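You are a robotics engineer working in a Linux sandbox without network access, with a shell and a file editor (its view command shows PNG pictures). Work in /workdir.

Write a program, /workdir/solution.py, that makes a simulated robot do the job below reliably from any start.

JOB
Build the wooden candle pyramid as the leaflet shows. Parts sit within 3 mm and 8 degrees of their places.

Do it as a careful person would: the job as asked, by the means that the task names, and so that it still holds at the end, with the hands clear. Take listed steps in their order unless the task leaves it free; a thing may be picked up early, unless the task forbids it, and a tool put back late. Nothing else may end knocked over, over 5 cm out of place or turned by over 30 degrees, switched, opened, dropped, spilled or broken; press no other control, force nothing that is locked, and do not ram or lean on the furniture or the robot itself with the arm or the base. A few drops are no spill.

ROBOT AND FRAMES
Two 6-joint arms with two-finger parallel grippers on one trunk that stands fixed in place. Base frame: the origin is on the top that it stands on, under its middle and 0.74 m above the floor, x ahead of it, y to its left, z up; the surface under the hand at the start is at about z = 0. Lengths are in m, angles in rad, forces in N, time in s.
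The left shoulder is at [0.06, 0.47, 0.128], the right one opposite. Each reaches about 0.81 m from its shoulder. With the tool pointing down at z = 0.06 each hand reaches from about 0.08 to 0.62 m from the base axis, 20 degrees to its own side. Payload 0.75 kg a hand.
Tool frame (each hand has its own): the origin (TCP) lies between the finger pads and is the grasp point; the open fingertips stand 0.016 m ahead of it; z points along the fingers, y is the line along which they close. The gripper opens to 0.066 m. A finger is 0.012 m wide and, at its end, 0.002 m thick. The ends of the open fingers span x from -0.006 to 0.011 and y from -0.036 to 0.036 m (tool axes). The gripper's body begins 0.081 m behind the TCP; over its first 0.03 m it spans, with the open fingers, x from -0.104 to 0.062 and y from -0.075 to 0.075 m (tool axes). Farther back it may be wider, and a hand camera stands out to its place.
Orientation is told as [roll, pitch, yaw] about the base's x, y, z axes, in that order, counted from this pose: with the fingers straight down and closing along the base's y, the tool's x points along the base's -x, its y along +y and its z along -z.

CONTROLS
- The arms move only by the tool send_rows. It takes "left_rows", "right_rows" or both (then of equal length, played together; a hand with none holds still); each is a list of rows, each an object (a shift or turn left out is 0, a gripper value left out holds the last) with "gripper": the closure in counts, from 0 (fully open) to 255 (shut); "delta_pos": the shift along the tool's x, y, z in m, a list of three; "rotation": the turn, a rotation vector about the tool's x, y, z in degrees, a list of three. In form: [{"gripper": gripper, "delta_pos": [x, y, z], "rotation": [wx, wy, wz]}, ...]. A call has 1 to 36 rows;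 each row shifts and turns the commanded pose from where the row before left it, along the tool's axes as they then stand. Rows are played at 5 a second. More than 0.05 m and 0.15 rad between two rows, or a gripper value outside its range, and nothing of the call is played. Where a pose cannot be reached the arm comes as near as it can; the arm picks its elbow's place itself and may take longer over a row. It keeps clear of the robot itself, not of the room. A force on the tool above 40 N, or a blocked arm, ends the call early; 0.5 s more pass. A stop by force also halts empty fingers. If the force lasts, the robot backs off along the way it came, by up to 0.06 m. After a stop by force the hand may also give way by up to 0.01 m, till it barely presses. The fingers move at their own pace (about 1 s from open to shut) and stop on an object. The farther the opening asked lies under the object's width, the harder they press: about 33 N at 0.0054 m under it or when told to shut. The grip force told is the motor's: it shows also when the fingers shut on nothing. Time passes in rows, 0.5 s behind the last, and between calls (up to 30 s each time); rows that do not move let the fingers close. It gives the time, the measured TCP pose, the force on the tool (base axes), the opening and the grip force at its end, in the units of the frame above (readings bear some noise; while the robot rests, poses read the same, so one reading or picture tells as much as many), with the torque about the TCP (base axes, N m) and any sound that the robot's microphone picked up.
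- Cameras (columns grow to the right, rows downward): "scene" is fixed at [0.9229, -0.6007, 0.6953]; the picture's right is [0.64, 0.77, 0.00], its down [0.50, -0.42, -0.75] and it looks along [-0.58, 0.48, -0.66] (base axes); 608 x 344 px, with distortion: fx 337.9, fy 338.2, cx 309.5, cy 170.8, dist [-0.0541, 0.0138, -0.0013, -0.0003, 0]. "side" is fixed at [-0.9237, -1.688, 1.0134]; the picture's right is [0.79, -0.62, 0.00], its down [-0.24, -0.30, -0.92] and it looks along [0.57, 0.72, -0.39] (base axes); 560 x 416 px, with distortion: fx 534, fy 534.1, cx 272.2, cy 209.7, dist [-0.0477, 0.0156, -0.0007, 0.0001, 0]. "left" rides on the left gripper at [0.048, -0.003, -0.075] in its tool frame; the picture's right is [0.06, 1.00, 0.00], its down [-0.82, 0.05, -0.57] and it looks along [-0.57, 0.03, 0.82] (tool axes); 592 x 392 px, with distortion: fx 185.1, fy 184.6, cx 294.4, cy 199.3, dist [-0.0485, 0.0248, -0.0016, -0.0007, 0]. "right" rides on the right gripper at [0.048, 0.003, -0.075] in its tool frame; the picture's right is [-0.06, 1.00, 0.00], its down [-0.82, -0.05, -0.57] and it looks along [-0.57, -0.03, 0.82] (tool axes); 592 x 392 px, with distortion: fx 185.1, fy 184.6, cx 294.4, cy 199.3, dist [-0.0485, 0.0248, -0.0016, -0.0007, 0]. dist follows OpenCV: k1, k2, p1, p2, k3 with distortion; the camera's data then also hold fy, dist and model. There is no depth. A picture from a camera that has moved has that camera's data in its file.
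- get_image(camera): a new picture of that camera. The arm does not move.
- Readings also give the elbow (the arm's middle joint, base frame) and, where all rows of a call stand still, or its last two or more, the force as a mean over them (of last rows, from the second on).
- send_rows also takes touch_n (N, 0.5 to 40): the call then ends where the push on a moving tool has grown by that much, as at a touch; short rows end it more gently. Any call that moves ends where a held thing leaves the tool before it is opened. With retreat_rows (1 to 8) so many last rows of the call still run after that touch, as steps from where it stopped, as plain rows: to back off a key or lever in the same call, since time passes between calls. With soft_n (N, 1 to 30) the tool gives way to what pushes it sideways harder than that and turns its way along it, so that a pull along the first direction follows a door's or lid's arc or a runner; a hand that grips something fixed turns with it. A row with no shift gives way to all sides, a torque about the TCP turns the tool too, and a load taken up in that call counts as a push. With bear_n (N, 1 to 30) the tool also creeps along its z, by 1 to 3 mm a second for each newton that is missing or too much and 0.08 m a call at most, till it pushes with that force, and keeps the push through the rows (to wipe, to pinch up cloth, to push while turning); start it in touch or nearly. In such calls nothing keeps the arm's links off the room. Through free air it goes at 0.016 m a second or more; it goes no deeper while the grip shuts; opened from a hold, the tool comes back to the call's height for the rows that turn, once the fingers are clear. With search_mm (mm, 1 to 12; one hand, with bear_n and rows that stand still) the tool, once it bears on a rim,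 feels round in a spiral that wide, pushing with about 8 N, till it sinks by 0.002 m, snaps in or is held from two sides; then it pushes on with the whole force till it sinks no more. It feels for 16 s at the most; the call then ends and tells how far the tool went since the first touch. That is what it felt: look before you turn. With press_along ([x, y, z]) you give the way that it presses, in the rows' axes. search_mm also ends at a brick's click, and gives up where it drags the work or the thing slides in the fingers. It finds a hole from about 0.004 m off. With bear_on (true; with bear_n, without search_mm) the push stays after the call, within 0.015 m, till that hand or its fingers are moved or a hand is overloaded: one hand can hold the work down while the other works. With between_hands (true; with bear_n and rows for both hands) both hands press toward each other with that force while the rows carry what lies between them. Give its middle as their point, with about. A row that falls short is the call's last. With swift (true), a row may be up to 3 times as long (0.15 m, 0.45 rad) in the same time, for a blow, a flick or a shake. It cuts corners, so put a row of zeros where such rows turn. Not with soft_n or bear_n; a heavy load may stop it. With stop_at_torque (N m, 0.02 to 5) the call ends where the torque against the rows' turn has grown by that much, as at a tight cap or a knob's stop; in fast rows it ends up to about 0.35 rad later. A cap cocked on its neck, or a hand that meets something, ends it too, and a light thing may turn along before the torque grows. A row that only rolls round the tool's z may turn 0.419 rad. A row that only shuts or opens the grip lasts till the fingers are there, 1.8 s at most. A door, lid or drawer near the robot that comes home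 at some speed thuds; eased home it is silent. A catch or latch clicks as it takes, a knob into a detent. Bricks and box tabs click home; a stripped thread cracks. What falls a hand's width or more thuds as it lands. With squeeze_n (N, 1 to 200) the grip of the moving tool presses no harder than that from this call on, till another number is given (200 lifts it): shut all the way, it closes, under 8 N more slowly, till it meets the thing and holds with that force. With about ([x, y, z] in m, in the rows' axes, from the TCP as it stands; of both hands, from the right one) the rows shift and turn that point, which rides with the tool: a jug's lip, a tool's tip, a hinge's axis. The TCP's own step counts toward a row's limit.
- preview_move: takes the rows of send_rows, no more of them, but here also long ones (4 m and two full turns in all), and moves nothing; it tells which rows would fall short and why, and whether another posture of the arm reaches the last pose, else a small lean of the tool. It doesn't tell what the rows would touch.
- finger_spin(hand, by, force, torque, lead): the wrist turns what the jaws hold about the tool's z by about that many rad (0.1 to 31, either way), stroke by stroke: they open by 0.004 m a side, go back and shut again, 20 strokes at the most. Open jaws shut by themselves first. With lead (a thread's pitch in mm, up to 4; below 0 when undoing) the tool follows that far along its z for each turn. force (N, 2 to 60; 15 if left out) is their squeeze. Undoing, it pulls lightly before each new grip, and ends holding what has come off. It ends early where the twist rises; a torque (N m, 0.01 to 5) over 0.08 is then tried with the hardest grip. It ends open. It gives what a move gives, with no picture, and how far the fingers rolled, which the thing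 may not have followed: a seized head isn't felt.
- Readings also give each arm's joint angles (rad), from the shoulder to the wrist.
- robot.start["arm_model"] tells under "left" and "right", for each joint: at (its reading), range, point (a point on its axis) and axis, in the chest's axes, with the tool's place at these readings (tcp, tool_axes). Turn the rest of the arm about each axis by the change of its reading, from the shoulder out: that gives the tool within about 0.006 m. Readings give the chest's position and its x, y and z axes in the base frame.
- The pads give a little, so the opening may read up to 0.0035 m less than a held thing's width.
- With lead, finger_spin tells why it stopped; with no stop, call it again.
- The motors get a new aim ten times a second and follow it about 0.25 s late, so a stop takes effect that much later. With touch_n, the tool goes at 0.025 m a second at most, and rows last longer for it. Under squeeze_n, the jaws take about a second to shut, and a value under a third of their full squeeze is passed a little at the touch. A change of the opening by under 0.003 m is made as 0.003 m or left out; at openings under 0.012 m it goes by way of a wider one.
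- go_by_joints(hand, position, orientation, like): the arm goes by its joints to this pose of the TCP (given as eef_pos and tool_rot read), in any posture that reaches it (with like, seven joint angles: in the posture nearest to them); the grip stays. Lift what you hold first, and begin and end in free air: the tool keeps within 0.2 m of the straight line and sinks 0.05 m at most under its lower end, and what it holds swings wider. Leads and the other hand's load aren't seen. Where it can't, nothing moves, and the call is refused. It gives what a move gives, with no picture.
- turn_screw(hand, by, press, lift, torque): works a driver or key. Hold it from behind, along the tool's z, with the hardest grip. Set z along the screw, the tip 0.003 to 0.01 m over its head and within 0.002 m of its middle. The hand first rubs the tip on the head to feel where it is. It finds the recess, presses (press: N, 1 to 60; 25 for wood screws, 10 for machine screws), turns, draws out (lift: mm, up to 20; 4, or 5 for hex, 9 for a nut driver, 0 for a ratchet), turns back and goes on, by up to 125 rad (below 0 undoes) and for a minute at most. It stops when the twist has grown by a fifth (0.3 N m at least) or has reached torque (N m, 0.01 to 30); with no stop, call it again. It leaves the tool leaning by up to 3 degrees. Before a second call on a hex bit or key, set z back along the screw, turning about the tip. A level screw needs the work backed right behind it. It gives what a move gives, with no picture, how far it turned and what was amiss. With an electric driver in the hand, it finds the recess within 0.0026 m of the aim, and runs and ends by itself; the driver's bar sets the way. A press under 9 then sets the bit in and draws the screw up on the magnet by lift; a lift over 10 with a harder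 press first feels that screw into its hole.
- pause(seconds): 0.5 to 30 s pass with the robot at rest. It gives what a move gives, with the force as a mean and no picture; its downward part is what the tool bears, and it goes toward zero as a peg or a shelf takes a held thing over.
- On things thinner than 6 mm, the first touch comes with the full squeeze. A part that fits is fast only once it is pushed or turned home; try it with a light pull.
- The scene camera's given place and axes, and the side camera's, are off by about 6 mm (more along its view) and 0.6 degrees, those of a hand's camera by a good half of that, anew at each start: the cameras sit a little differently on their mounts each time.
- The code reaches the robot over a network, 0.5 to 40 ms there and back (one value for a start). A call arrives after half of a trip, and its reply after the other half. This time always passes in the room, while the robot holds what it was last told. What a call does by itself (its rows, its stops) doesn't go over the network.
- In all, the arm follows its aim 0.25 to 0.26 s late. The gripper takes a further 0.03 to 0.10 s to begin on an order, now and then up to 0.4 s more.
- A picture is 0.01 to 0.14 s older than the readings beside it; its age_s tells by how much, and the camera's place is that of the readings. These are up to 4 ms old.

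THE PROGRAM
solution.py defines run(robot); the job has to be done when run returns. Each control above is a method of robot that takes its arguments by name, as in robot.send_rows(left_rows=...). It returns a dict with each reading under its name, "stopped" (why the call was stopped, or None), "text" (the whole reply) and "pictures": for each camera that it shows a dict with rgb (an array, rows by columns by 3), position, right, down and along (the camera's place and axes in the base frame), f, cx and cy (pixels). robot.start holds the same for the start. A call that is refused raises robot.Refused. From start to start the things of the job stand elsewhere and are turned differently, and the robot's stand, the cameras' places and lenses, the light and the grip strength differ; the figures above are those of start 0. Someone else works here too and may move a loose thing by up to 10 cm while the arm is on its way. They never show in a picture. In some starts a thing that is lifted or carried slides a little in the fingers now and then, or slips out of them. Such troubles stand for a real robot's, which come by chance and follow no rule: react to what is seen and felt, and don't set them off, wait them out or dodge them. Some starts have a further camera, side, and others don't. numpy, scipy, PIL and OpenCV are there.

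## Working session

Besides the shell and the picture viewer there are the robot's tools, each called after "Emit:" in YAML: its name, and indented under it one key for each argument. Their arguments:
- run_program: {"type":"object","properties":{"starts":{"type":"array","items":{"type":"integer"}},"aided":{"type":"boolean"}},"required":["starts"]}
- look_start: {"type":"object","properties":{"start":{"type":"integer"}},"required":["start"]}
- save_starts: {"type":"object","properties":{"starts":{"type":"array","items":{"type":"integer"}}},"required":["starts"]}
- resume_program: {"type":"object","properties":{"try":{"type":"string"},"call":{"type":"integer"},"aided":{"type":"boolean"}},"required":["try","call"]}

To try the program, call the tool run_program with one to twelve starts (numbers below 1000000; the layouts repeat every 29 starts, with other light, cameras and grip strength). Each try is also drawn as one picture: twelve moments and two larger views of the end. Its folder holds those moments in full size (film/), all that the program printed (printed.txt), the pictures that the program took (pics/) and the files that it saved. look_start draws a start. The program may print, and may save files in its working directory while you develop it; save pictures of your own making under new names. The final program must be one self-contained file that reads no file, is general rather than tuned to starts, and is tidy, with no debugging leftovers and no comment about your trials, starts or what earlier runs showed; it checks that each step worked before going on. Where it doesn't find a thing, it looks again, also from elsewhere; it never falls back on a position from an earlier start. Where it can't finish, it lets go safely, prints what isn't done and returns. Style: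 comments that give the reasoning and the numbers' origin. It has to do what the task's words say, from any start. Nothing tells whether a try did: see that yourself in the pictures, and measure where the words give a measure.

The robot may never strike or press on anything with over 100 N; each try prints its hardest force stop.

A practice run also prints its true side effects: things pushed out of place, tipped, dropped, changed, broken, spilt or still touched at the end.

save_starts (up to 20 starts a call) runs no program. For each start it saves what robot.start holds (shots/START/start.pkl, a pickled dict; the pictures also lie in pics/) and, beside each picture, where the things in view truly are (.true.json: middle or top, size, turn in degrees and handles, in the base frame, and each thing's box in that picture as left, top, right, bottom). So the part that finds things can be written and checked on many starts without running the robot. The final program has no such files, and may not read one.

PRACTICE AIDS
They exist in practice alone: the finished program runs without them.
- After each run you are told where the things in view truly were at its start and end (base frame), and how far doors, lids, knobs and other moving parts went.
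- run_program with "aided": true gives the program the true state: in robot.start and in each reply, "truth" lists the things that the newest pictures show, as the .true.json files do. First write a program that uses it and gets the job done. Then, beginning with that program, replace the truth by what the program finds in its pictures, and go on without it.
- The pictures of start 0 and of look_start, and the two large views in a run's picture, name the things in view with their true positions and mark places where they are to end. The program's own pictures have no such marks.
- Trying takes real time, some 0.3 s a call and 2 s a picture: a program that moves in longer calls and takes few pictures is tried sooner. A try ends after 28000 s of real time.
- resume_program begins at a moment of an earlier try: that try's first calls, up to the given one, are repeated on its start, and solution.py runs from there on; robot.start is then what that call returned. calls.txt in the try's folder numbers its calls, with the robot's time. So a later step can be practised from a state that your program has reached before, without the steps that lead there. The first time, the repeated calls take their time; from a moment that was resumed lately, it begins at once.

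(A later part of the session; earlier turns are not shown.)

```bash
cd /workdir && cat src/48_survey.py src/70_job.py
```

```text
# ---------------------------------------------------------------------------- the first look round

# Until the table has been seen, the hands stay above a slab that holds the tallest part (the spindle, 150 mm)
# and clear of a wedge that holds the leaflet on its stand.
UNSEEN = Shape(hulls=[prism(rectangle(-200, 800, -800, 800), 0, 160),
                      [(x, y, z) for y in (-420, 420) for x, z in ((410, 0), (800, 0), (555, 270), (800, 270))]])
PARTS = dict(turntable=1, yoke=1, hub=1, tree=1, bell=1, vane=6, snowman=1)  # those that lie loose, easiest first


def overhead(arm, degrees, out, tilt, z=0.23):
    """Joints for a hand above the table: its bearing and distance from the shoulder and its outward tilt."""
    return arm.joints(pose(arm.shoulder * [1, 1, 0]) @ turn(2, arm.sign * degrees * DEG) @ shift(out, 0, z)
                      @ turn(1, -tilt * DEG) @ FINGERS_DOWN)


def aimed(centre, distance, elevation, count):
    """Random camera poses that show a point in the part of the picture that the fingers leave free."""
    return (pose(centre) @ turn(2, RANDOM.uniform(-np.pi, np.pi, count)) @ turn(1, (90 + RANDOM.uniform(*elevation, count)) * DEG)
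            @ turn(2, RANDOM.normal(np.pi / 2, 0.5, count)) @ shift(z=-RANDOM.uniform(*distance, count))
            @ turn(0, -RANDOM.uniform(0.0, 0.45, count)))


def surroundings(point):
    """The region that holds a large part if that has been moved by 0.1 m from this point."""
    return point[[0, 0, 1, 1]] + [-0.24, 0.24, -0.24, 0.24]


def drum(centre, radius, top):
    """A solid that stands for a part of the table not known at present (radius in mm)."""
    return Shape([solid((radius, 0), (radius, top / MM))]), pose(centre * [1, 1, 0])


class Survey(Space):
    """Gets to know the arms and the table."""

    base = None

    def rest(self, arm):
        """Fold the arm away, above its own side, with the base in sight if that can be."""
        stops = [overhead(arm, degrees, 0.24, 0, 0.26) for degrees in (-20, 15, -55)]
        if self.base:
            eye = np.array([0.22, 0.42 * arm.sign, 0.37])
            x, y, z = self.base.place[:3, 3] - eye
            camera = pose(eye) @ turn(2, np.arctan2(y, x)) @ turn(1, np.arctan2(np.hypot(x, y), z) - 0.35) @ turn(2, np.pi / 2)
            stops.insert(0, arm.joints(camera @ inv(arm.eye)))
        for q in filter(lambda q: np.isfinite(q).all(), stops):
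            if np.abs(q - arm.q).max() < 0.05 or self.clearance(arm, q[None])[0] > 10 * MM and self.travel(arm, q):
                arm.local = np.eye(4)
                if not arm.held and arm.gap < 0.05:
                    arm.grip(WIDEST)  # out of the camera's way
                return
        raise Trouble(f"the {arm.side} arm finds no way back")

    def tour(self, arm, stops):
        """Pictures from those of the stops that can be reached, nearest next."""
        stops = [q for q in stops if np.isfinite(q).all() and self.clearance(arm, q[None])[0] > 10 * MM]
        views = []
        while stops:
            if self.travel(arm, stops.pop(int(np.argmin([np.abs(q - arm.q).max() for q in stops])))):
                views.append(self.look(arm))
        return views

    def sweeps(self, offset=0):
        """Each arm looks down on its side of the table, in two arcs round its foot."""
        views = []
        for arm in self.arms:
            if not arm.held:
                self.rest(arm.other)
                views += self.tour(arm, [overhead(arm, degrees + offset, 0.24, -10) for degrees in (-108, -72, -36, 0, 36)]
                                   + [overhead(arm, degrees + offset, 0.41, 18) for degrees in (-82, -58, -34, -10, 14)])
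                self.rest(arm)
        return views

    def around(self, arm, centre, count, distance=(0.22, 0.34), elevation=(35, 88)):
        """Pictures of a place from postures that differ as much as they can."""
        Q = arm.joints(aimed(centre, distance, elevation, 3000) @ inv(arm.eye))
        Q = Q[(Q[:, 4] > 0.4) & (np.abs(Q[:, 5]) < 2.2) & (np.abs(Q[:, 3]) < 1.6)][:400]
        Q = Q[self.clearance(arm, Q) > 12 * MM]
        stops = list(Q[:1])
        while 0 < len(stops) < count:
            stops.append(Q[np.min([np.linalg.norm((Q - q) * [2, 2, 2, 1, 1, 0.7], axis=1) for q in stops], 0).argmax()])
        return self.tour(arm, stops)

    def survey(self):
        self.unseen = [(UNSEEN, np.eye(4))]
        first = [View(arm, arm.q, [], self.robot.start["pictures"][arm.side]) for arm in self.arms]
        for arm in self.arms:
            arm.sync()
        for arm, view in zip(self.arms, first):
            self.rest(arm)
            find_fingers([view, self.look(arm)])
        views = self.sweeps()
        place = next(Finder(views, TABLE, []).peaks("base", rests("base"), 1), None)
        if place is None:
            raise Trouble("the base is not to be seen")
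        self.base = Body("base", place)
        self.bodies.append(self.base)
        calibration = Calibration(self.arms, self.base)
        for arm in self.arms:
            close = self.around(arm, self.base.place[:3, 3], 8)
            if sum(calibration.add(view) for view in close) < 4:
                raise Trouble(f"the {arm.side} camera can't make out the base")
            views += close
            self.rest(arm)
        for view in views:
            view.C = view.expected = view.arm.camera(view.q)
        # What is missed may have been moved between the pictures, so each new round uses its own alone.
        for offset in (12, -12, 6, -6):
            if self.take_stock(views):
                self.unseen = []
                return
            views = self.sweeps(offset)
        raise Trouble("not all parts are to be found")

    def all(self, kind):
        return [body for body in self.bodies if body.kind == kind]

    def take_stock(self, views):
        """Find what is not known yet. True if nothing is missing then."""
        finder, complete = Finder(views, TABLE, self.bodies), True
        for kind, count in dict(leaflet=1, rack=1, rail=1, holder=1, **PARTS).items():
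            for body in self.find(finder, kind, count - len(self.all(kind))):
                self.bodies += [body] + self.contents(finder, body)
            complete &= len(self.all(kind)) == count
        return complete

    def free_arms(self, point):
        """The arms that hold nothing, the nearer one first."""
        return sorted((arm for arm in self.arms if not arm.held), key=lambda arm: np.linalg.norm(arm.shoulder - point))

    def find(self, finder, kind, count=1, fallen=False):
        """Up to `count` parts of a kind. If too few show clearly, the likeliest places get a closer look."""
        found, doubts = finder.find(kind, count, fallen)
        for spot in doubts[:count - len(found)]:
            arm = self.free_arms(spot)[0]
            self.rest(arm.other)
            views = self.around(arm, spot, 4, (0.18, 0.3))
            note("closer", kind, spot, len(views))
            for body in Finder(views, surroundings(spot), finder.known).find(kind, 1, fallen)[0]:
                finder.accept(body)
                found.append(body)
        return found

    def contents(self, finder, stand):
        """The parts that stand in the rack (pillars in one row, candles in the other) or in the star's holder."""
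        found = []
        if stand.kind == "rack":
            rows = [[shift(x * MM, y * MM, 8 * MM) for y in (-60, 0, 60)] for x in (30, -30)]
            red = [finder.colour_at("red", (stand.place @ row @ shift(z=35 * MM))[:, :3, 3]) for row in rows]
            note("rows", *red)
            found = [Body(kind, T, stand) for kind, row in zip(("pillar", "candle"), rows[::1 if red[1] > red[0] else -1]) for T in row]
        elif stand.kind == "holder":
            found = [Body("star", shift(z=4.3 * MM), stand)]
            self.confirm(finder.best_views(found[0]), found[0])
        for body in found:
            finder.accept(body)
        return found

    def riders(self, body):
        """The parts on a wheel, which show its turn better than it does itself."""
        return [b for b in self.bodies if b.parent is body and body.spins]

    def audit(self, views, reach, bodies=None):
        """See that the things within reach of these views are still where they were."""
        near = [b for b in bodies or self.bodies if not (b.holder or b.excused or b.kind == "leaflet")
                and min(np.linalg.norm(apply(view.seen(b), b.shape.middle)) for view in views) < reach] if views else []
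        if near:
            memory = Memory(near, views)
            found = fit(views, {body: play(body) for body in near})
            note("audit", " ".join("%s %.2f/%d" % (b.kind[:3], s, n) for b, (s, n) in found.items() if n > 10))
            memory.restore()
            for body, (share, count) in found.items():
                # At a glance, a wheel that has turned by a spoke looks much the same, so only small turns are allowed.
                if share < SEEN - 0.05 and count > 25 and not self.confirm(views, body, 24):
                    if not (body.parent in near and self.confirm(views, body.parent, 24) and self.confirm(views, body, 24)):
                        raise Lost(body)

    def confirm(self, views, body, span=180):
        """Whether a body is close to where it is thought to be. A wheel may have turned there by `span` degrees."""
        riders = self.riders(body)
        free = {link: play(link, 1 if link in riders else 2) for link in body.chain + riders}
        start = Memory(free, views)
        if body.spins:
            found = fit_turned(views, free, body, min(span, 90) if body.kind == "star" else span)
        else:
            found = fit(views, free, WIDE_FIT)
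        own, (share, count) = body.own, overall(found, [body] + riders)
        note("confirm", body, share, count)
        start.restore()
        if share > SEEN + 0.08 and count > 20:
            body.own = own
        return body.own is own


# ---------------------------------------------------------------------------- the job

STEPS = [["turntable"], FIGURES, ["pillar"], ["candle"], ["yoke"], ["hub"], ["vane"], ["star"]]  # the leaflet's order


def bearing(T, point):
    """The direction of a point about the z axis of the pose T."""
    return np.arctan2(*apply(inv(T), point)[..., 1::-1].T)


class Job(Fitter):
    def seats(self, kind):
        """The free seats for parts of a kind. Heights and depths (mm) are those of the parts' solids."""
        base, (turntable,), (hub,) = self.base, self.all("turntable"), self.all("hub")

        def free(T):
            return all(np.linalg.norm(T[:3, 3] - body.own[:3, 3]) > 8 * MM for body in self.all(kind) if body.seated)

        if kind == "turntable":  # with a ring toward the figures' arm, so that it gets at all three
            toward = bearing(base.place, self.nearest(self.all("bell")[0]).shoulder)
            return [Seat(base, shift(z=18.1 * MM) @ turn(2, toward + np.add.outer([0, 120, 240], [-8, 0, 8]) * DEG), 7.5)]
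        if kind in FIGURES:
            return [Seat(turntable, shift(*RINGS[FIGURES.index(kind)] * MM, 16.2 * MM) @ BEARINGS, 5.8)]
        if kind == "pillar":
            return [Seat(base, T @ BEARINGS, 12.8) for T in filter(free, shift(*SOCKETS.T * MM, 18.2 * MM))]
        if kind == "candle":
            return [Seat(base, T @ BEARINGS, 11) for T in filter(free, shift(*CUPS.T * MM, 19 * MM))]
        if kind == "yoke":  # first over the spindle, then over the pillars' pegs
            return [Seat(base, shift(z=124.1 * MM) @ turn(2, np.arange(3) * 120 * DEG), 44, 14)]
        if kind == "hub":
            return [Seat(turntable, shift(z=134 * MM) @ BEARINGS, 16)]
        if kind == "vane":
            return [Seat(hub, list(filter(free, BEARINGS[::4] @ shift(21 * MM, 0, 38 * MM))), 18)]
        return [Seat(hub, shift(z=38.1 * MM) @ BEARINGS[::4], 10)]

    def nearest(self, body):
        return min(self.arms, key=lambda arm: np.linalg.norm(arm.shoulder - body.place[:3, 3]))

    def loose(self):
        """The parts of the leaflet's first step that isn't done."""
        steps = ([body for body in self.bodies if body.kind in kinds and not body.seated] for kinds in STEPS)
        return next(filter(None, steps), [])

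    def take_next(self, loose):
        """Pick one of the loose parts. Returns it with the seats that it is meant for."""
        # Far seats first, since the hand reaches over the near ones; parts that lie on others first, too.
        pairs = [(body, seat) for body in loose for seat in self.seats(body.kind)]
        pairs.sort(key=lambda pair: (-round(np.linalg.norm(self.nearest(pair[0]).shoulder - (pair[1].parent.place @ pair[1].poses[0])[:3, 3]), 3)
                                     * (pair[0].kind != "vane"), -round(apply(pair[0].place, pair[0].shape.middle)[2], 2)))
        for body, seat in pairs:
            way = self.choose(body, seat)
            if way:
                self.turn_wheel(seat.parent, way[3])
                self.pick(body, *way[:3])
                return body, [seat]
        for body in loose:  # no grasp is known to lead to a seat, so the part may have to be laid down anew
            way = self.any_grasp(body)
            if way:
                self.pick(body, *way)
                return body, self.seats(body.kind)
        raise Lost(loose[0])

    def step(self):
        """Bring one more part into its place, or else get nearer to that."""
        loose = self.loose()
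        for arm in self.arms:
            if arm.held and (arm.held not in loose or len(arm.failures) > 2):
                self.put_down(arm)
        for body in loose:
            if body.kind == "vane" and body.parent:
                return self.push_home(body, *self.seats("vane"))
        held = [(body, self.seats(body.kind)) for body in loose if body.holder]
        body, seats = held[0] if held else self.take_next(loose)
        if any(self.insert(body, seat) for seat in seats):
            return
        for seat in seats:
            if self.hand_over(body, seat):
                self.insert(body, seat)
                return
        self.put_down(body.holder, seats[0])

    def seek(self, body):
        """Find a thing again that was moved or has fallen; what it stands in may have gone with it."""
        root = body.chain[-1]
        centre = apply(body.place, body.shape.middle) * [1, 1, 0.5 * bool(body.parent)]
        top = max(b.shape.radius * 2 if b is root else apply(b.place, b.shape.corners)[:, 2].max() for b in self.bodies if root in b.chain)
        top = min(top, 0.16 if root is not self.base else 0.25)
        for arm in self.arms:
            self.clear(arm, body)
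        arms = self.free_arms(centre)
        self.unseen = [drum(centre, 200, top)]
        try:
            views = self.around(arms[0], centre, 6, (0.22 + top / 2, 0.32 + top / 2))
            gone = next((link for link in body.chain[::-1] if not self.confirm(views, link)), None)
            body.excused = gone is None
            if gone and not self.dropped_in(gone, views):
                self.relocate(gone, views, arms, centre)
        finally:
            self.unseen = []

    def clear(self, arm, lost):
        """Take an arm to its rest, whatever the lost body's last pose."""
        self.bodies.remove(lost)
        try:
            self.rest(arm)
        finally:
            self.bodies.append(lost)

    def dropped_in(self, body, views):
        """Whether a part that fell has landed in a seat of its own."""
        if body.seated or body not in self.loose():
            return False
        before = body.own, body.parent
        for seat in self.seats(body.kind):
            for T in seat.poses if body.kind in KEYED else seat.poses[:1]:
                body.own, body.parent, body.seated = T, seat.parent, True
                if self.confirm(views, body):
                    return True
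        (body.own, body.parent), body.seated = before, False
        return False

    def relocate(self, body, views, arms, centre):
        """Search round the body's last place first, with more and more pictures, then all over the table."""
        body.attach()
        body.seated = False
        known = [b for b in self.bodies if body not in b.chain]
        region = surroundings(centre)
        for attempt in range(4):
            if attempt == 1:
                self.rest(arms[-1].other)
                views += self.around(arms[-1], centre, 6)
            elif attempt:
                views, region = views + self.sweeps(RANDOM.uniform(-12, 12)), TABLE
            for view in views:
                view.bodies = known
            for found in self.find(Finder(views, region, known), body.kind, fallen=True):
                note("found", body, attempt, found.place[:3, 3], found.place[2, :3])
                period = PERIOD.get(body.kind, 360) * DEG
                turns = np.round((heading(body.own) - heading(found.own)) / period) * (len(known) < len(self.bodies) - 1)
                body.own = found.own @ turn(2, turns * period)
                return
        raise Trouble(f"the {body.kind} is not to be found")

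    def inspect(self):
        """Look the pyramid over from both sides. True unless a vane or the star has worked loose."""
        views, seated = [], [body for body in self.bodies if body.seated]
        for arm in self.arms:
            self.rest(arm.other)
            some = self.around(arm, self.base.place[:3, 3] + [0, 0, 0.12], 3, (0.24, 0.34), (15, 60))
            self.audit(some, 0.5, seated)
            views += some
        homes = {body: shift(*body.own[:2, 3], 38 * MM) @ turn(2, heading(body.own)) for body in seated if body.kind in ("vane", "star")}
        free = {body: spread(np.eye(4), (0.4, 0.4, 2), 2) if body in homes else play(body) for body in [self.base] + seated}
        memory, results = Memory(free, views), []
        for height in (0, 4 * MM):  # a fit keeps to the nearest edges, so it starts from both guesses
            for body, home in homes.items():
                body.own = home @ shift(z=height)
            found = fit(views, free)
            results.append([(*found[body], change(home, body.own)) for body, home in homes.items()])
            memory.restore()
        for (body, home), guesses in zip(homes.items(), zip(*results)):
            note("inspect", *("%.1f/%.2f" % (miss[2] * 1e3, share) for share, count, miss in guesses))
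            _, count, miss = max(guesses, key=lambda guess: guess[0])
            if count > 30 and astray(body, miss):
                body.own, body.seated = home @ motion(miss), False
        return all(body.seated for body in seated)

    def build(self):
        """Work through the leaflet. Each part gets up to ten goes, whatever comes between."""
        lost, goes, most = None, 0, 0
        while goes < 10:
            done = sum(body.seated for body in self.bodies)
            if done > most:
                most, goes = done, 0
                for arm in self.arms:
                    arm.failures.clear()
                checkpoint(self, done)
            goes += 1
            try:
                if lost:
                    self.seek(lost)
                    lost = None
                loose = self.loose()
                if not loose:
                    if self.inspect():
                        return
                elif loose[0].kind != "star" or goes > 1 or self.inspect():  # the star would be in the way of a vane
                    self.step()
            except Trouble as trouble:
                note("TROUBLE", trouble)
                if isinstance(trouble, Lost) and not trouble.body.holder:
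                    lost = trouble.body
        raise Trouble("ten goes brought no progress")

    def finish(self):
        """Let go of everything and take the hands clear."""
        for task in (self.put_down, self.rest):
            for arm in self.arms:
                if arm.held or task == self.rest:
                    try:
                        task(arm)
                    except Trouble as trouble:
                        print(f"Could not clear the {arm.side} hand: {trouble}.")


def run(robot):
    job = Job(robot)
    try:
        job.survey()
        job.build()
        print("The pyramid is built.")
    except Trouble as trouble:
        missing = [body.kind for body in job.bodies if any(body.kind in kinds for kinds in STEPS) and not body.seated]
        print(f"Stopped: {trouble}. Not in place: {', '.join(missing) or 'all parts' * (not job.base)}.")
    finally:
        job.finish()
```

```bash
cd /workdir && cat src/50_grasp.py
```

```text
# ---------------------------------------------------------------------------- choosing grasps

PAD = shift(3.5 * MM, 0, 11 * MM)  # the middle of a pad in the fingers' frame; its tip is 6.5 mm on and 10 mm wide
BEARINGS = turn(2, np.arange(0, 360, 15) * DEG)
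OPEN, LET_GO = 11 * MM, 8 * MM  # how much wider than a part the fingers are before they take it, and after
TILTS, ANY_TILT = range(-30, 61, 10), range(-70, 131, 10)
# Where round parts are held: their width there, the height above which the fingertips stay (mm), and a cost.
# A part may slide by some millimetres on the way, so the shallow hold on the hub's collar comes last.
ROUND = dict(turntable=[(8.1, 105, 0), (8.1, 128, 0)], tree=[(23.6, 9, 0)], snowman=[(23.2, 12, 0)], bell=[(18.9, 20, 0)],
             pillar=[(15.8, 66, 0), (15.8, 94, 0)], candle=[(13.4, 38, 0), (13.4, 48, 0.1), (13.4, 16, 0.8)], hub=[(16, 39.3, 2.5)])
TURNS = np.array(sorted(range(-150, 181, 30), key=abs)) * DEG  # by which a wheel may bring a seat nearer
TWISTS = np.array([0, 15, -15, 30, -30, 42, -42]) * DEG  # by which the closing fingers may turn the star in its holder
BOTH_WAYS = turn(2, np.array([0, np.pi]))


def opening(body, width):
    """The gap with which the fingers come at a part; the star may stand askew between them."""
    return width + (30 * MM if body.kind == "star" and body.spins else OPEN)


def pinches(frames, floor, tilts):
    """A part's poses in fingers that close along the frames' y, tilted by these degrees with the camera on the
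    lower side. The cost prefers 25 degrees, from where the camera sees under the part."""
    frames = np.reshape(frames, (-1, 4, 4))
    t = np.repeat(np.array(tilts) * DEG, len(frames))
    height = shift(z=floor * MM + 6.5 * MM * np.cos(t) + 5 * MM * np.abs(np.sin(t)))
    return PAD @ turn(1, t) @ inv(np.tile(frames, (len(tilts), 1, 1)) @ height @ FINGERS_DOWN), 0.012 * np.abs(t / DEG - 25)


def flat_pinches(places):
    """A part's poses in fingers that close along the z of these frames, from all sides."""
    G = PAD @ inv((np.reshape(places, (-1, 1, 4, 4)) @ BEARINGS @ turn(0, np.pi / 2)).reshape(-1, 1, 4, 4) @ BOTH_WAYS)
    return G.reshape(-1, 4, 4), np.zeros(G.size // 16)


def grasps(kind, fallen=False):
    """All grasps of a part: its poses in the fingers, its widths there, their costs, and which serve to put it in."""
    sets = []

    def add(pinched, width, extra=0.0, final=True, shallower=0.0):
        G, cost = pinched
        sets.append((shift(z=shallower * MM) @ G, np.full(len(G), width * MM), cost + extra, np.full(len(G), final)))

    for width, floor, extra in ROUND.get(kind, ()):
        add(pinches(BEARINGS, floor, ANY_TILT if fallen else TILTS), width, extra)
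        if fallen and kind != "hub":  # close to the table, only the pads' ends get at it
            add(pinches(BEARINGS, floor, ANY_TILT), width, extra + 0.3, shallower=3.5)
    if kind == "hub":
        # Its disc leaves the open fingers 2 mm a side. Well tilted, they slide past it and can't lift it by chance.
        add(pinches(BEARINGS, 18.5, (40, 50, 60)), 62, -1.2)
        if fallen:
            add(pinches(BEARINGS, 18.5, range(70, 291, 15)), 62, final=False)
            add(pinches(BEARINGS @ turn(0, np.pi), -14, ANY_TILT), 18, final=False)
            add(flat_pinches(BEARINGS[::2] @ shift(24 * MM, 0, 27 * MM)), 22, final=False)
    elif kind == "yoke":
        for out, extra in ((30, 0), (39, 0.3)):  # nearer its middle, its weight turns it less in the fingers
            arms = turn(2, np.arange(3) * 120 * DEG)[:, None] @ shift(out * MM) @ BOTH_WAYS
            add(pinches(arms, 1.8, TILTS), 21.8, extra)
    elif kind == "star":
        add(pinches(BOTH_WAYS, 23, TILTS), 6.6)
        if fallen:
            add(pinches(BEARINGS[::6], 2, range(70, 111, 10)), 7.4, final=False, shallower=4.3)
    elif kind == "vane":
        for floor, extra in ((1.8, 0), (3.6, 0.4)):
            add(pinches(shift(9 * MM) @ BOTH_WAYS, floor, TILTS), 7.7, extra)
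        # One that lies is taken by its blade, or else by its bar or peg, and has to change hands.
        for out, shallower, extra in ((52, 0, 0.3), (52, 8, 0.9), (64, 0, 0), (64, 8, 0.3), (74, 4, 0.3), (74, 14, 1.0)):
            add(flat_pinches(shift(out * MM, 0, 8.1 * MM) @ turn(0, 28.5 * DEG)), 2.6, extra, False, shallower)
        for frame, width in ((shift(17 * MM, 0, 7 * MM), 14), (shift(z=-9 * MM) @ turn(1, np.pi / 2), 10),
                             (shift(14 * MM, 0, 7 * MM) @ turn(0, np.pi / 2), 7.7)):
            for shallower in (0, 3, 5):
                add(flat_pinches(frame), width, 1.5 + 0.2 * shallower, False, shallower)
    return [np.concatenate(column) for column in zip(*sets)]


class Seat:
    """Where a part goes: its possible poses on a parent, and the heights above them (mm) at which it has to
    find a hole or a pin."""

    def __init__(self, parent, poses, *mouths):
        self.parent, self.poses, self.mouths = parent, np.reshape(poses, (-1, 4, 4)), np.array(mouths) * MM
        self.depth = self.mouths[0]


class Planner(Survey):
    def costs(self, arm, H, gap, lift, solids, carried=None):
        """The cost of working at each hand pose H, infinite where it can't be done. The hand must also get
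        45 mm back along its fingers, and up by `lift`, where it need not clear what it carries."""
        flat = H.reshape(-1, 4, 4)
        _, first, back = np.unique(np.round(flat[:, :3].reshape(-1, 12) + 1e-4, 3), axis=0, return_index=True, return_inverse=True)
        flat = flat[first]
        Q = arm.joints(np.array([flat @ shift(z=-d * MM) for d in (0, 12, 26, 45)] + [shift(z=lift * s) @ flat for s in (0.5, 1)]))
        cost, room = ease(Q).max(0), np.full(len(flat), AMPLE)
        for k, joints in enumerate(Q):
            alive = np.isfinite(cost) & (room > 2 * MM)
            if alive.any():
                near = solids + ([(carried.shape, carried.place)] if carried and k < 4 else [])
                room[alive] = np.min([room[alive], self.room(arm.hand(joints[alive]), gap, near), self.elbow_room(arm, joints[alive], solids)], 0)
        for failure in arm.failures:
            cost += 1.5 * np.exp(-((change(failure, flat) / ([0.05] * 3 + [0.5] * 3)) ** 2).sum(1))
        return np.where(room > 2 * MM, cost + 6 * MM / np.maximum(room, MM), np.inf)[back.ravel()].reshape(H.shape[:-2])

    def pick_costs(self, arm, body, G, widths):
        solids, cost = self.solids(arm, (body, arm.other)), np.full(len(G), np.inf)
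        for width in np.unique(widths):
            some = widths == width
            cost[some] = self.costs(arm, body.place @ inv(G[some]), opening(body, width), 40 * MM, solids, body)
        return cost

    def seat_costs(self, arm, body, seat, G, width):
        """For each grasp and each pose of the seat."""
        H = seat.parent.place @ seat.poses @ inv(G)[:, None]
        return self.costs(arm, H, width + LET_GO, seat.depth + 20 * MM, self.solids(arm, (body, arm.other)))

    def turned_costs(self, arm, body, seat, G, width):
        """For each grasp the least cost of putting the part in, and the turn that the seat's wheel needs for it."""
        wheel, start, costs = seat.parent, seat.parent.own, []
        angles = TURNS if body.kind in FIGURES + ["vane"] else TURNS[:1]
        for angle in angles:
            wheel.own = start @ turn(2, angle)
            costs.append(self.seat_costs(arm, body, seat, G, width).min(1) + (1 + 0.25 * abs(angle)) * bool(angle))
        wheel.own = start
        return np.min(costs, 0), angles[np.argmin(costs, 0)]

    def onward(self, arm, body, seat):
        """All grasps of the part, their widths, the costs of putting it in with each, and the wheel's turns for that."""
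        G, widths, cost, final = grasps(body.kind, lean(body.place) > 0.5 and not body.holder)
        there, angles = np.full(len(G), np.inf), np.zeros(len(G))
        for width in np.unique(widths[final]):
            some = final & (widths == width)
            there[some], angles[some] = self.turned_costs(arm, body, seat, G[some], width)
        return G, widths, cost + there, angles

    def any_grasp(self, body):
        """A way to get hold of a part where no square grasp will do, as (arm, pose in the fingers, width), or None.
        The fingers come at it askew, and it turns as they shut."""
        G, widths, cost, _ = grasps(body.kind, lean(body.place) > 0.5)
        for degrees in (0.1, 5, 10, 16):
            some = RANDOM.integers(len(G), size=5000)
            skew = RANDOM.uniform(-1.7, 1.7, (len(some), 6)) * [1.5 * MM, 0.7 * MM, 0.4 * MM, degrees * DEG, 5 * DEG, degrees * DEG / 2]
            skewed = PAD @ motion(skew) @ inv(PAD) @ G[some]
            total = np.array([self.pick_costs(arm, body, skewed, widths[some]) for arm in self.arms]) + cost[some] + 3 * np.abs(skew[:, 3])
            if np.isfinite(total).sum() > 5 or np.isfinite(total).any() and degrees > 10:
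                side, k = np.unravel_index(total.argmin(), total.shape)
                return self.arms[side], skewed[k], widths[some[k]]
        return None

    def choose(self, body, seat):
        """The best way to pick a part for a seat, as (arm, pose in the fingers, width, the wheel's turn), or None.
        It changes hands on the way only if it must."""
        G, widths, own, _ = grasps(body.kind, lean(body.place) > 0.5)
        twists = TWISTS if body.spins and not body.seated else TWISTS[:1]
        twisted = {arm: np.array([self.pick_costs(arm, body, G @ turn(2, a), widths) + abs(a) for a in twists]) for arm in self.arms}
        picks = {arm: twisted[arm].min(0) for arm in self.arms}
        if not np.isfinite(list(picks.values())).any():
            return None
        onward = {arm: self.onward(arm, body, seat) for arm in self.arms}
        for direct in (True, False):
            ways = sorted((cost, k, arm.side) for arm in self.arms if direct or np.isfinite(onward[arm.other][2]).any()
                          for k, cost in enumerate(picks[arm] + (onward[arm][2] if direct else own)) if np.isfinite(cost))
            for _, k, side in ways[:12] + ways[12::1 + len(ways) // 25]:
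                arm = self.arms[side == "right"]
                angles = [onward[arm][3][k]] if direct else [m[3] for m in self.meetings(arm, body, G[k], widths[k], onward[arm.other])]
                if angles:
                    return arm, G[k] @ turn(2, twists[twisted[arm][:, k].argmin()]), widths[k], angles[0]
        return None

    def meetings(self, giver, body, held, width, onward):
        """Where a part, held like this, can pass to the other hand: the giver's joints, the taker's grasp, its
        width, and the wheel's turn that goes with it."""
        taker, (G, widths, cost, angles) = giver.other, onward
        fit = np.flatnonzero(np.isfinite(cost))
        if not len(fit):
            return []
        # In the part's frame: the taker has to get in past the giver's fingers, and these out past the taker's.
        solids = [(shape, inv(held) @ shift(z=-back * MM) @ shift(y=s * min(width + LET_GO, WIDEST) / 2))
                  for s, shape in FINGERS + [(0, PALM)] for back in (0, 20, 45)]
        room = np.zeros(len(fit))
        for same in np.unique(widths[fit]):
            some = widths[fit] == same
            room[some] = np.min([self.room(inv(G[fit[some]]) @ shift(z=-back * MM), same + OPEN, solids, False) for back in (0, 20, 45)], 0)
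        cost = cost[fit] + np.where(room > 4 * MM, 12 * MM / np.maximum(room, MM), np.inf)
        fit, cost = (x[np.argsort(cost)[:min(24, np.isfinite(cost).sum())]] for x in (fit, cost))
        if not len(fit):
            return []
        n = 4000
        spot = RANDOM.uniform([0.1, -0.3, 0.1], [0.5, 0.3, 0.36], (n, 3))
        bearing = np.arctan2(*(spot - giver.shoulder).T[1::-1]) + RANDOM.normal(0, 0.6, n)
        H = pose(spot) @ turn(2, bearing) @ turn(1, -RANDOM.uniform(0, 1.3, n)) @ FINGERS_DOWN @ turn(2, RANDOM.uniform(-2.5, 2.5, n))
        own = np.maximum(ease(giver.joints(H)), ease(giver.joints(H @ shift(z=-45 * MM))))
        H, own = H[np.isfinite(own)], own[np.isfinite(own)]
        T = (H @ held)[:, None] @ inv(G[fit])
        # A part that drops here should fall on the bare table, and not far.
        over = np.min([np.hypot(*(H[:, :2, 3] - apply(b.place, b.shape.middle[None])[0, :2]).T) - b.shape.radius
                       for b in self.bodies if b is not body and b.kind not in ("leaflet", "rail")], 0)
        total = (cost + np.maximum(ease(taker.joints(T)), ease(taker.joints(T @ shift(z=-45 * MM))))
                 + (own + 2 * H[:, 2, 3] + 8 * np.clip(0.05 - over, 0, 0.1))[:, None])
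        found, solids = [], self.solids(giver, (body, taker))
        for i, k in zip(*np.unravel_index(np.argsort(total, None)[:300], total.shape)):
            if np.isfinite(total[i, k]) and len(found) < 3 and all(
                    self.room(P @ shift(z=-np.array([0, 45 * MM])), 0.04, solids).min() > 20 * MM for P in (H[i], T[i, k])):
                if least_distance(apply(H[i] @ held, body.shape.skin)[None], np.zeros(len(body.shape.skin)), solids)[0] > 25 * MM:
                    found.append((giver.joints(H[i]), G[fit[k]], widths[fit[k]], angles[fit[k]]))
        return found

    def sharpness(self, view, bodies, centre, reach):
        """How well a view would pin down each body's place (a 3 x 3 matrix), by its edges near the centre.
        Along the line of sight it is not trusted."""
        result, along = [], unit(centre - view.C[:3, 3])
        for body, (points, _, normal, _, weight) in zip(bodies, view.edges(bodies)):
            P = apply(view.seen(body), points)
            g = normal * view.f / P[:, 2:]
            g = np.c_[g, -(g * P[:, :2]).sum(1) / P[:, 2]] @ view.C[:3, :3].T @ (np.eye(3) - np.outer(along, along))
            near = np.exp(-((apply(view.C, P) - centre) ** 2).sum(1) / reach ** 2)
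            result.append(g.T @ (g * (weight * near)[:, None]) + np.eye(3) / (3 * MM) ** 2)
        return np.array(result)

    def go_and_see(self, arm, bodies, centre, reach, distance, partner=None, near=None):
        """Take the arm to where its view of the bodies adds most to the partner view's, preferring joints close
        to `near`. False if there is no such place."""
        other = arm.other
        known = self.sharpness(partner, bodies, centre, reach) if partner else 0
        Q = arm.joints(aimed(centre, distance, (12, 80), 4000) @ inv(arm.eye))
        effort = 0.1 * ease(Q) + 0.06 * np.abs(Q - (arm.q if near is None else near)).max(1)
        some = np.flatnonzero(np.isfinite(effort))[:260]
        some = some[self.clearance(arm, Q[some]) > 16 * MM][:50]
        cost = [np.log(np.trace(np.linalg.inv(known + self.sharpness(View(arm, q, self.bodies), bodies, centre, reach)),
                                axis1=1, axis2=2).sum()) / 2 for q in Q[some]] + effort[some]
        return any(self.travel(arm, Q[k]) for k in some[np.argsort(cost)[:5]])
```

```bash
cd /workdir && cat src/55_take.py src/60_put.py
```

```text
# ---------------------------------------------------------------------------- taking a part

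class Hands(Planner):
    def track(self, views, body):
        """Find a body, and what it stands in, afresh in views of one arm. That arm's own errors end up in
        their poses, where they do no harm to a grasp close by."""
        for view in views:
            view.spread = spread(shift(z=0.12), 0.25, 0.08)
        root, before = body.chain[-1], Memory(body.chain, [])
        if root is not self.base:  # of which little shows from close to the pyramid
            search(views, root, play(root, 2.0 if len(views) == 1 else 1.0))
        wheel = next((link for link in body.chain if link.spins), body)
        group = [wheel] + self.riders(wheel) if body.seated else [body]
        free = {link: play(link) for link in body.chain + group}
        fit_turned(views, free, wheel, 18 * wheel.spins)
        best = Memory(free, views)
        share, count = overall(fit(views[-1:], free, WIDE_FIT[-1:]), group)  # it may have been moved since the first view
        best.restore()
        note("track", body, len(views), share, count, change(before.bodies[root], root.own) * 1e3, heading(inv(before.bodies[wheel]) @ wheel.own) / DEG)
        if share < SEEN and count > 8:
            before.restore()
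            raise Lost(body)

    def reach(self, arm, body, G, width, aloft=False):
        """Bring the open fingers round a body for the grasp G, after two looks from different sides."""
        def target(back=0.0):
            return body.place @ inv(G) @ shift(z=-back)

        arm.local, wide = np.eye(4), opening(body, width)
        arm.failures.append(target())  # until it has worked
        centre, ready = (target() @ PAD)[:3, 3], arm.joints(target(45 * MM))
        if arm.gap < 0.05:
            arm.grip(WIDEST)
        if not aloft and body.chain[-1] is not self.base:
            # Whatever has been moved may stand anywhere within 0.1 m, so the first look is from above all of it.
            self.unseen = [drum(centre, 130, apply(body.place, body.shape.corners)[:, 2].max())]
        try:
            seen = self.go_and_see(arm, [body], centre, 50 * MM, (0.11, 0.24), View(arm, ready, self.bodies), ready)
        finally:
            self.unseen = []
        views = [self.look(arm)] if seen else []
        if views:
            self.track(views, body)
            self.audit(views, 0.3)
        if not self.travel(arm, arm.joints(target(45 * MM)), wide):
            raise Trouble(f"no way to the {body.kind}")
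        arm.sync()
        arm.glide(target(26 * MM))
        views.append(self.look(arm))
        self.track(views, body)
        try:
            arm.settle(target(12 * MM), 1.5 * MM)
            arm.settle(target(), step=4 * MM)
        except Trouble:
            self.release(arm, wide)
            raise
        note("at grasp", change(arm.hand(), target()) * 1e3)

    def take(self, arm, body, G, width, aloft=False):
        """Close the fingers on a body with the grasp G."""
        self.reach(arm, body, G, width, aloft)
        arm.grip(0)
        note("shut", arm.gap * 1e3, width * 1e3)
        if not max(width - PAD_GIVE, EMPTY) < arm.gap < width + 2.5 * MM:
            self.release(arm, opening(body, width))
            raise Trouble(f"the fingers missed the {body.kind}")
        # The pads centre the part and square it to themselves; along them it stays as it was met.
        body.attach(holder=arm)
        square, widths, _, _ = grasps(body.kind, True)
        slips = change(PAD, body.own @ inv(square[widths == width]) @ PAD)
        k = np.linalg.norm(slips * [10, 10, 10, 1, 1, 1], axis=1).argmin()
        slip, G = slips[k] * [1, 0, 1, 0, 1, 0], square[widths == width][k]
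        body.own, body.seated, arm.width = PAD @ motion(slip) @ inv(PAD) @ G, False, width
        arm.failures.pop()

    def release(self, arm, gap):
        """Open the fingers and draw them back along themselves, as far as the arm can."""
        arm.grip(gap)
        H = arm.hand() @ shift(z=-np.array([45, 30, 15]) * MM)
        for back in H[np.isfinite(arm.joints(H)).all(1)][:1]:
            arm.glide(back, 6 * MM)

    def check_grip(self, arm):
        """Look at the part in the fingers, which may have let it slide."""
        body = arm.held
        before = body.own
        share, count = refit([self.look(arm)], {body: play(body, 1.5)}, body)[body]
        note("grip", body, share, count, change(PAD, body.own @ inv(before) @ PAD) * 1e3)
        if share < SEEN:
            body.own = before

    def pick(self, body, arm, G, width):
        note("pick", body, arm.side, lean(G @ FINGERS_DOWN) / DEG, (inv(G) @ PAD)[:3, 3] * 1e3, width * 1e3)
        self.rest(arm.other)
        self.take(arm, body, G, width)
        arm.glide(shift(z=18 * MM) @ arm.hand(), 4 * MM)
        arm.glide(shift(z=22 * MM) @ arm.hand())
        self.check_grip(arm)

    def hand_over(self, body, seat):
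        """Pass a part to the other hand, so that it suits the seat. False if there is no way."""
        giver, taker = body.holder, body.holder.other
        self.rest(taker)
        meetings = self.meetings(giver, body, body.own, giver.width, self.onward(taker, body, seat))
        meeting = next((m for m in meetings if self.travel(giver, m[0])), None)
        if meeting is None:
            return False
        note("meet", giver.hand()[:3, 3], lean(meeting[1] @ FINGERS_DOWN) / DEG)
        self.check_grip(giver)
        body.attach()
        try:
            self.take(taker, body, *meeting[1:3], aloft=True)
        finally:
            if not body.holder and giver.gap > EMPTY:
                body.attach(holder=giver)
        self.release(giver, giver.width + LET_GO)
        self.rest(giver)
        self.check_grip(taker)
        return True

    def put_down(self, arm, seat=None):
        """Set what the arm holds down on the bare table, upright if it can stand and the arm can do that, and
        if possible so that it can be taken from there to the seat."""
        body, count, spots = arm.held, 600, []
        note("down!", body)
        self.rest(arm.other)
        arm.local, held = np.eye(4), body.own
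        solids, skin = self.solids(arm, (body, arm.other)), SLIM[body.shape]
        for rest in rests(body.kind)[:2] * (body.kind != "star") + [resting(body.kind, up) for up in FALLEN[body.kind]]:
            T = shift(*RANDOM.uniform((0.1, -0.35), (0.45, 0.35), (count, 2)).T, 0.5 * MM) @ turn(2, RANDOM.uniform(-np.pi, np.pi, count)) @ rest
            cost = self.costs(arm, T @ inv(held), arm.width + LET_GO, 40 * MM, solids)
            cost[least_distance(apply(T, skin), np.full(len(skin), 25 * MM), solids, False) < 4 * MM] = np.inf
            spots += list(T[np.argsort(cost)[:min(6, np.isfinite(cost).sum())]])

        def handy(T):
            body.holder, body.own = None, T
            way = self.choose(body, seat)
            body.holder, body.own = arm, held
            return way is not None

        for T in itertools.chain(filter(handy, spots if seat else []), spots):
            if self.travel(arm, arm.joints(shift(z=40 * MM) @ T @ inv(held))):
                arm.sync()
                arm.settle(T @ inv(held), MM, 4 * MM)
                body.attach()
                return self.release(arm, arm.width + LET_GO)
        raise Trouble(f"there is no place to put the {body.kind} down")

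    def turn_wheel(self, wheel, angle):
        """Turn the turntable or the hub, stroke by stroke, as far as a free hand can."""
        goal = wheel.own @ turn(2, angle)
        for _ in range(5):
            left = heading(inv(wheel.own) @ goal)
            if abs(left) < 12 * DEG or not any(self.stroke(wheel, left / parts) for parts in (1, 2, 3) if abs(left) / parts < 100 * DEG):
                return

    def stroke(self, wheel, angle):
        """Turn the turntable by its spindle, or the hub by one of its vanes. False if no hand can."""
        handles = [body for body in self.all("vane") if body.parent is wheel] or [wheel]
        backlash = 9 * DEG * np.sign(angle) * (wheel not in handles)  # of a bar between fingers that don't grip it
        start, ways = wheel.own, []
        for arm, handle in ((arm, handle) for arm in self.arms if not arm.held for handle in handles):
            G, widths, cost, final = grasps(handle.kind)
            along = []
            for turned in np.linspace(0, angle + backlash, 5):
                wheel.own = start @ turn(2, turned)
                along.append(self.pick_costs(arm, handle, G[final], widths[final]))
            total = cost[final] + np.max(along, 0)
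            ways.append((total.min(), arm, handle, G[final][total.argmin()], widths[final][total.argmin()]))
        wheel.own = start
        cost, arm, handle, G, width = min(ways, key=lambda way: way[0])
        if np.isinf(cost):
            return False
        note("turn", wheel, angle / DEG, arm.side, cost)
        self.rest(arm.other)
        self.reach(arm, handle, G, width)
        arm.grip(0 if handle is wheel else width + 5 * MM)  # a vane is only nudged along; gripped, it would work loose
        arm.failures.pop()
        axis, H = wheel.place, arm.hand()
        try:
            arc = arm.joints(axis @ turn(2, np.linspace(0, angle + backlash, 6 + int(abs(angle) / (3 * DEG))))[1:] @ inv(axis) @ H)
            arm.follow(arc[np.isfinite(arc).all(1).cumprod() > 0])
            arm.glide(arm.hand())
        finally:
            wheel.own = wheel.own @ turn(2, heading(inv(axis) @ arm.hand() @ inv(H) @ axis) - backlash)
            self.release(arm, width + OPEN)
        self.track([self.look(arm)], handle)
        return True


# ---------------------------------------------------------------------------- putting a part in

KEYED = ("yoke", "vane", "star")  # the parts whose turn about the vertical matters


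def astray(body, miss):
    """Down in its seat a part has under 1 mm of play; one that has missed stands higher, far beside it, or askew.
    Heights are measured to 0.5 mm, but those of the long plain sticks only to 2.5 mm."""
    height = 3.5 * MM if body.kind in ("pillar", "candle") else 2 * MM
    return np.hypot(*miss[:2]) > 5 * MM or abs(miss[2]) > height or np.linalg.norm(miss[3:6 if body.kind in KEYED else 5]) > 6.5 * DEG


class Insertion:
    """Brings a held part down into its seat, with the other arm's camera as a second eye."""

    def __init__(self, space, body, seat, goal):
        self.space, self.body, self.seat, self.goal = space, body, seat, goal
        self.arm, self.eyes = body.holder, [body.holder]
        # Heights are measured to 2 mm or so, and under its rim nothing but a hole's floor holds a part up.
        self.doubt = min(seat.mouths[-1] / 2, 3.5 * MM)

    def above(self, height):
        """The hand's pose with the part this high over its place."""
        return self.seat.parent.place @ self.goal @ shift(z=height) @ inv(self.body.own)

    def offset(self):
        return change(self.seat.parent.place @ self.goal, self.body.place)

    def height(self):
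        return self.offset()[2]

    def caught(self):
        """Whether a vane is so deep in its slot that it could lift the hub off the spindle if it were pulled."""
        return self.body.kind == "vane" and self.height() < self.seat.depth - 5 * MM

    def call_helper(self):
        helper = self.arm.other
        if helper.gap < 0.05:
            helper.grip(WIDEST)
        mouth = (self.seat.parent.place @ self.goal @ shift(z=self.seat.mouths[-1]))[:3, 3]
        reach = 100 * MM if self.body.kind in ("yoke", "turntable") else 35 * MM
        own = View(self.arm, self.arm.q, self.space.bodies)
        if any(self.space.go_and_see(helper, [self.body, self.seat.parent], mouth, reach, far, own) for far in ((0.11, 0.2), (0.2, 0.32))):
            self.eyes.append(helper)

    def sight(self, afresh=False):
        """Measure the part against its seat, and see that both are there."""
        body, parent = self.body, self.seat.parent
        views = [self.space.look(arm) for arm in self.eyes]
        views[-1].mate = views[0]
        for view in views:
            view.C = view.arm.local @ view.expected
        before = body.own, parent.place
        riders = [b for b in self.space.riders(parent) if b is not body]
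        free = {link: play(link) for link in parent.chain + riders + [body]}
        found = refit(views, free, body, afresh)
        if parent.spins and overall(found, [parent] + riders)[0] < SEEN + 0.1:
            found = fit_turned(views, free, parent, 18)
        note("sight", " ".join("%s %.2f/%d" % (b.kind[:3], s, n) for b, (s, n) in found.items() if b not in riders), "offset", self.offset() * 1e3, "grip", change(before[0], body.own) * 1e3, "parent", change(before[1], parent.place) * 1e3)
        for group in ([parent] + riders, [body]):
            share, count = overall(found, group)
            if share < SEEN and count > 20:
                raise Lost(group[0])
        for view in views:
            view.arm.local = view.C @ inv(view.expected)

    def wiggle(self, height, radius):
        """Two circles at this height, widening to the radius."""
        k = np.arange(1, 18)
        r = radius * np.minimum(k / 10, 1) * (k < 17)
        path = self.arm.joints(shift(r * np.cos(k * np.pi / 4), r * np.sin(k * np.pi / 4)) @ self.above(height))
        if np.isfinite(path).all():
            self.arm.follow(path)

    def lower(self, mouth, end, radius):
        """Feel the part past a mouth and down to a height. The arm is its own spring, of about 3.5 N a mm: an aim
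        2.5 mm under the touch presses lightly, and circling then finds a hole that was just missed."""
        stuck = 0
        while self.height() > end + 0.8 * MM and stuck < (1 if self.height() < end + self.doubt else 2):
            height = self.height()
            aim = min(height, mouth) - 2.5 * MM if height > mouth - MM else max(height - 5 * MM, end - 1.5 * MM)
            self.arm.glide(self.above(aim), 1.7 * MM, 12 * MM)
            note("down", aim * 1e3, self.offset() * 1e3, self.arm.force)
            if self.height() > max(aim + 1.8 * MM, end + 0.8 * MM):
                self.wiggle(self.height() - 2.2 * MM, radius + stuck * 0.9 * MM)
                note("wiggled", self.offset() * 1e3, self.arm.force)
            stuck = stuck + 1 if self.height() > min(height, mouth) - MM else 0

    def enter(self, mouth, end):
        """Try afresh from above the mouth until the part is down. The arm scatters by about 0.7 mm with each
        move, which is more than most holes allow, so a try may fail by chance."""
        for attempt in range(4):
            self.arm.settle(self.above(mouth + 3 * MM), 0.7 * MM, 3 * MM)
            self.sight(attempt > 0)
            for again in (False, True):
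                self.lower(mouth, end, (1.4 + 0.3 * attempt) * MM)
                self.sight()
                if self.height() < end + (self.doubt if again else 1.5 * MM) or self.caught():
                    return
                if self.height() > mouth - 2 * MM:
                    break
            self.arm.glide(self.above(mouth + 7 * MM), 3 * MM)
            self.arm.sync()
        raise Trouble(f"the {self.body.kind} won't go in")

    def bring_down(self):
        arm, mouths = self.arm, self.seat.mouths
        if self.caught():
            self.call_helper()
            self.sight()
            return self.lower(mouths[0], 0, 1.4 * MM)
        arm.sync()
        self.space.check_grip(arm)
        arm.glide(self.above(mouths[0] + 11 * MM), 5 * MM)
        self.call_helper()
        self.sight(True)
        for mouth, end in zip(mouths, [*(mouths[1:] + 5 * MM), 0]):
            self.enter(mouth, end)

    def let_go(self):
        self.arm.glide(self.arm.hand())  # takes the spring out of the arm, or it would jump as it lets go
        self.body.attach(parent=self.seat.parent)
        self.space.release(self.arm, self.arm.width + LET_GO)

    def run(self):
        arm, body = self.arm, self.body
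        arm.failures.append(self.above(0))
        try:
            self.bring_down()
        except Trouble:
            if body.holder and self.caught():
                self.let_go()
            elif body.holder:
                arm.glide(shift(z=np.clip(self.seat.depth + 20 * MM - self.height(), 0, 0.07)) @ arm.hand(), 4 * MM)
            raise
        self.let_go()
        self.sight(True)
        miss = self.offset()
        note("SEATED", body, miss * 1e3)
        if astray(body, miss):
            raise Trouble(f"the {body.kind} sits badly")
        body.own, body.seated = self.goal @ turn(2, miss[5]), True
        if body.kind == "hub":  # it can turn on the spindle
            body.attach(parent=self.space.base)


class Fitter(Hands):
    def insert(self, body, seat):
        """Put a held part into the seat. False if it is not held so that it can get there."""
        arm = body.holder
        arm.local = np.eye(4)
        held = shift(z=1.5 * MM) @ body.own[None]  # the fingertips may land that much too early
        (cost,), (angle,) = self.turned_costs(arm, body, seat, held, arm.width)
        if np.isinf(cost) or arm.width < 3 * MM:  # by its blade, a vane can't be guided
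            return False
        self.turn_wheel(seat.parent, angle)
        cost = self.seat_costs(arm, body, seat, held, arm.width)[0]
        self.rest(arm.other)
        self.audit([self.look(arm.other)], 0.6, [self.base])
        for k in np.argsort(cost)[:min(5, np.isfinite(cost).sum())]:
            insertion = Insertion(self, body, seat, seat.poses[k])
            if self.travel(arm, arm.joints(insertion.above(seat.depth + 20 * MM))):
                note("insert", body, arm.side, cost[k], arm.q)
                insertion.run()
                return True
        return False

    def push_home(self, body, seat):
        """Take a new hold on a vane that is stuck in its slot, and press it down."""
        seat.poses = seat.poses[[np.linalg.norm(seat.poses[:, :3, 3] - body.own[:3, 3], axis=1).argmin()]]
        ways = [(arm, *self.onward(arm, body, seat)) for arm in self.arms if not arm.held]
        arm, G, widths, cost, angles = min(ways, key=lambda way: way[3].min())
        k = cost.argmin()
        if np.isinf(cost[k]):
            raise Trouble("no hand gets at a vane that is stuck")
        note("push", body, arm.side, body.own[2, 3] * 1e3 - 38)
        self.turn_wheel(seat.parent, angles[k])
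        self.rest(arm.other)
        self.take(arm, body, G[k], widths[k])
        Insertion(self, body, seat, seat.poses[0]).run()
```

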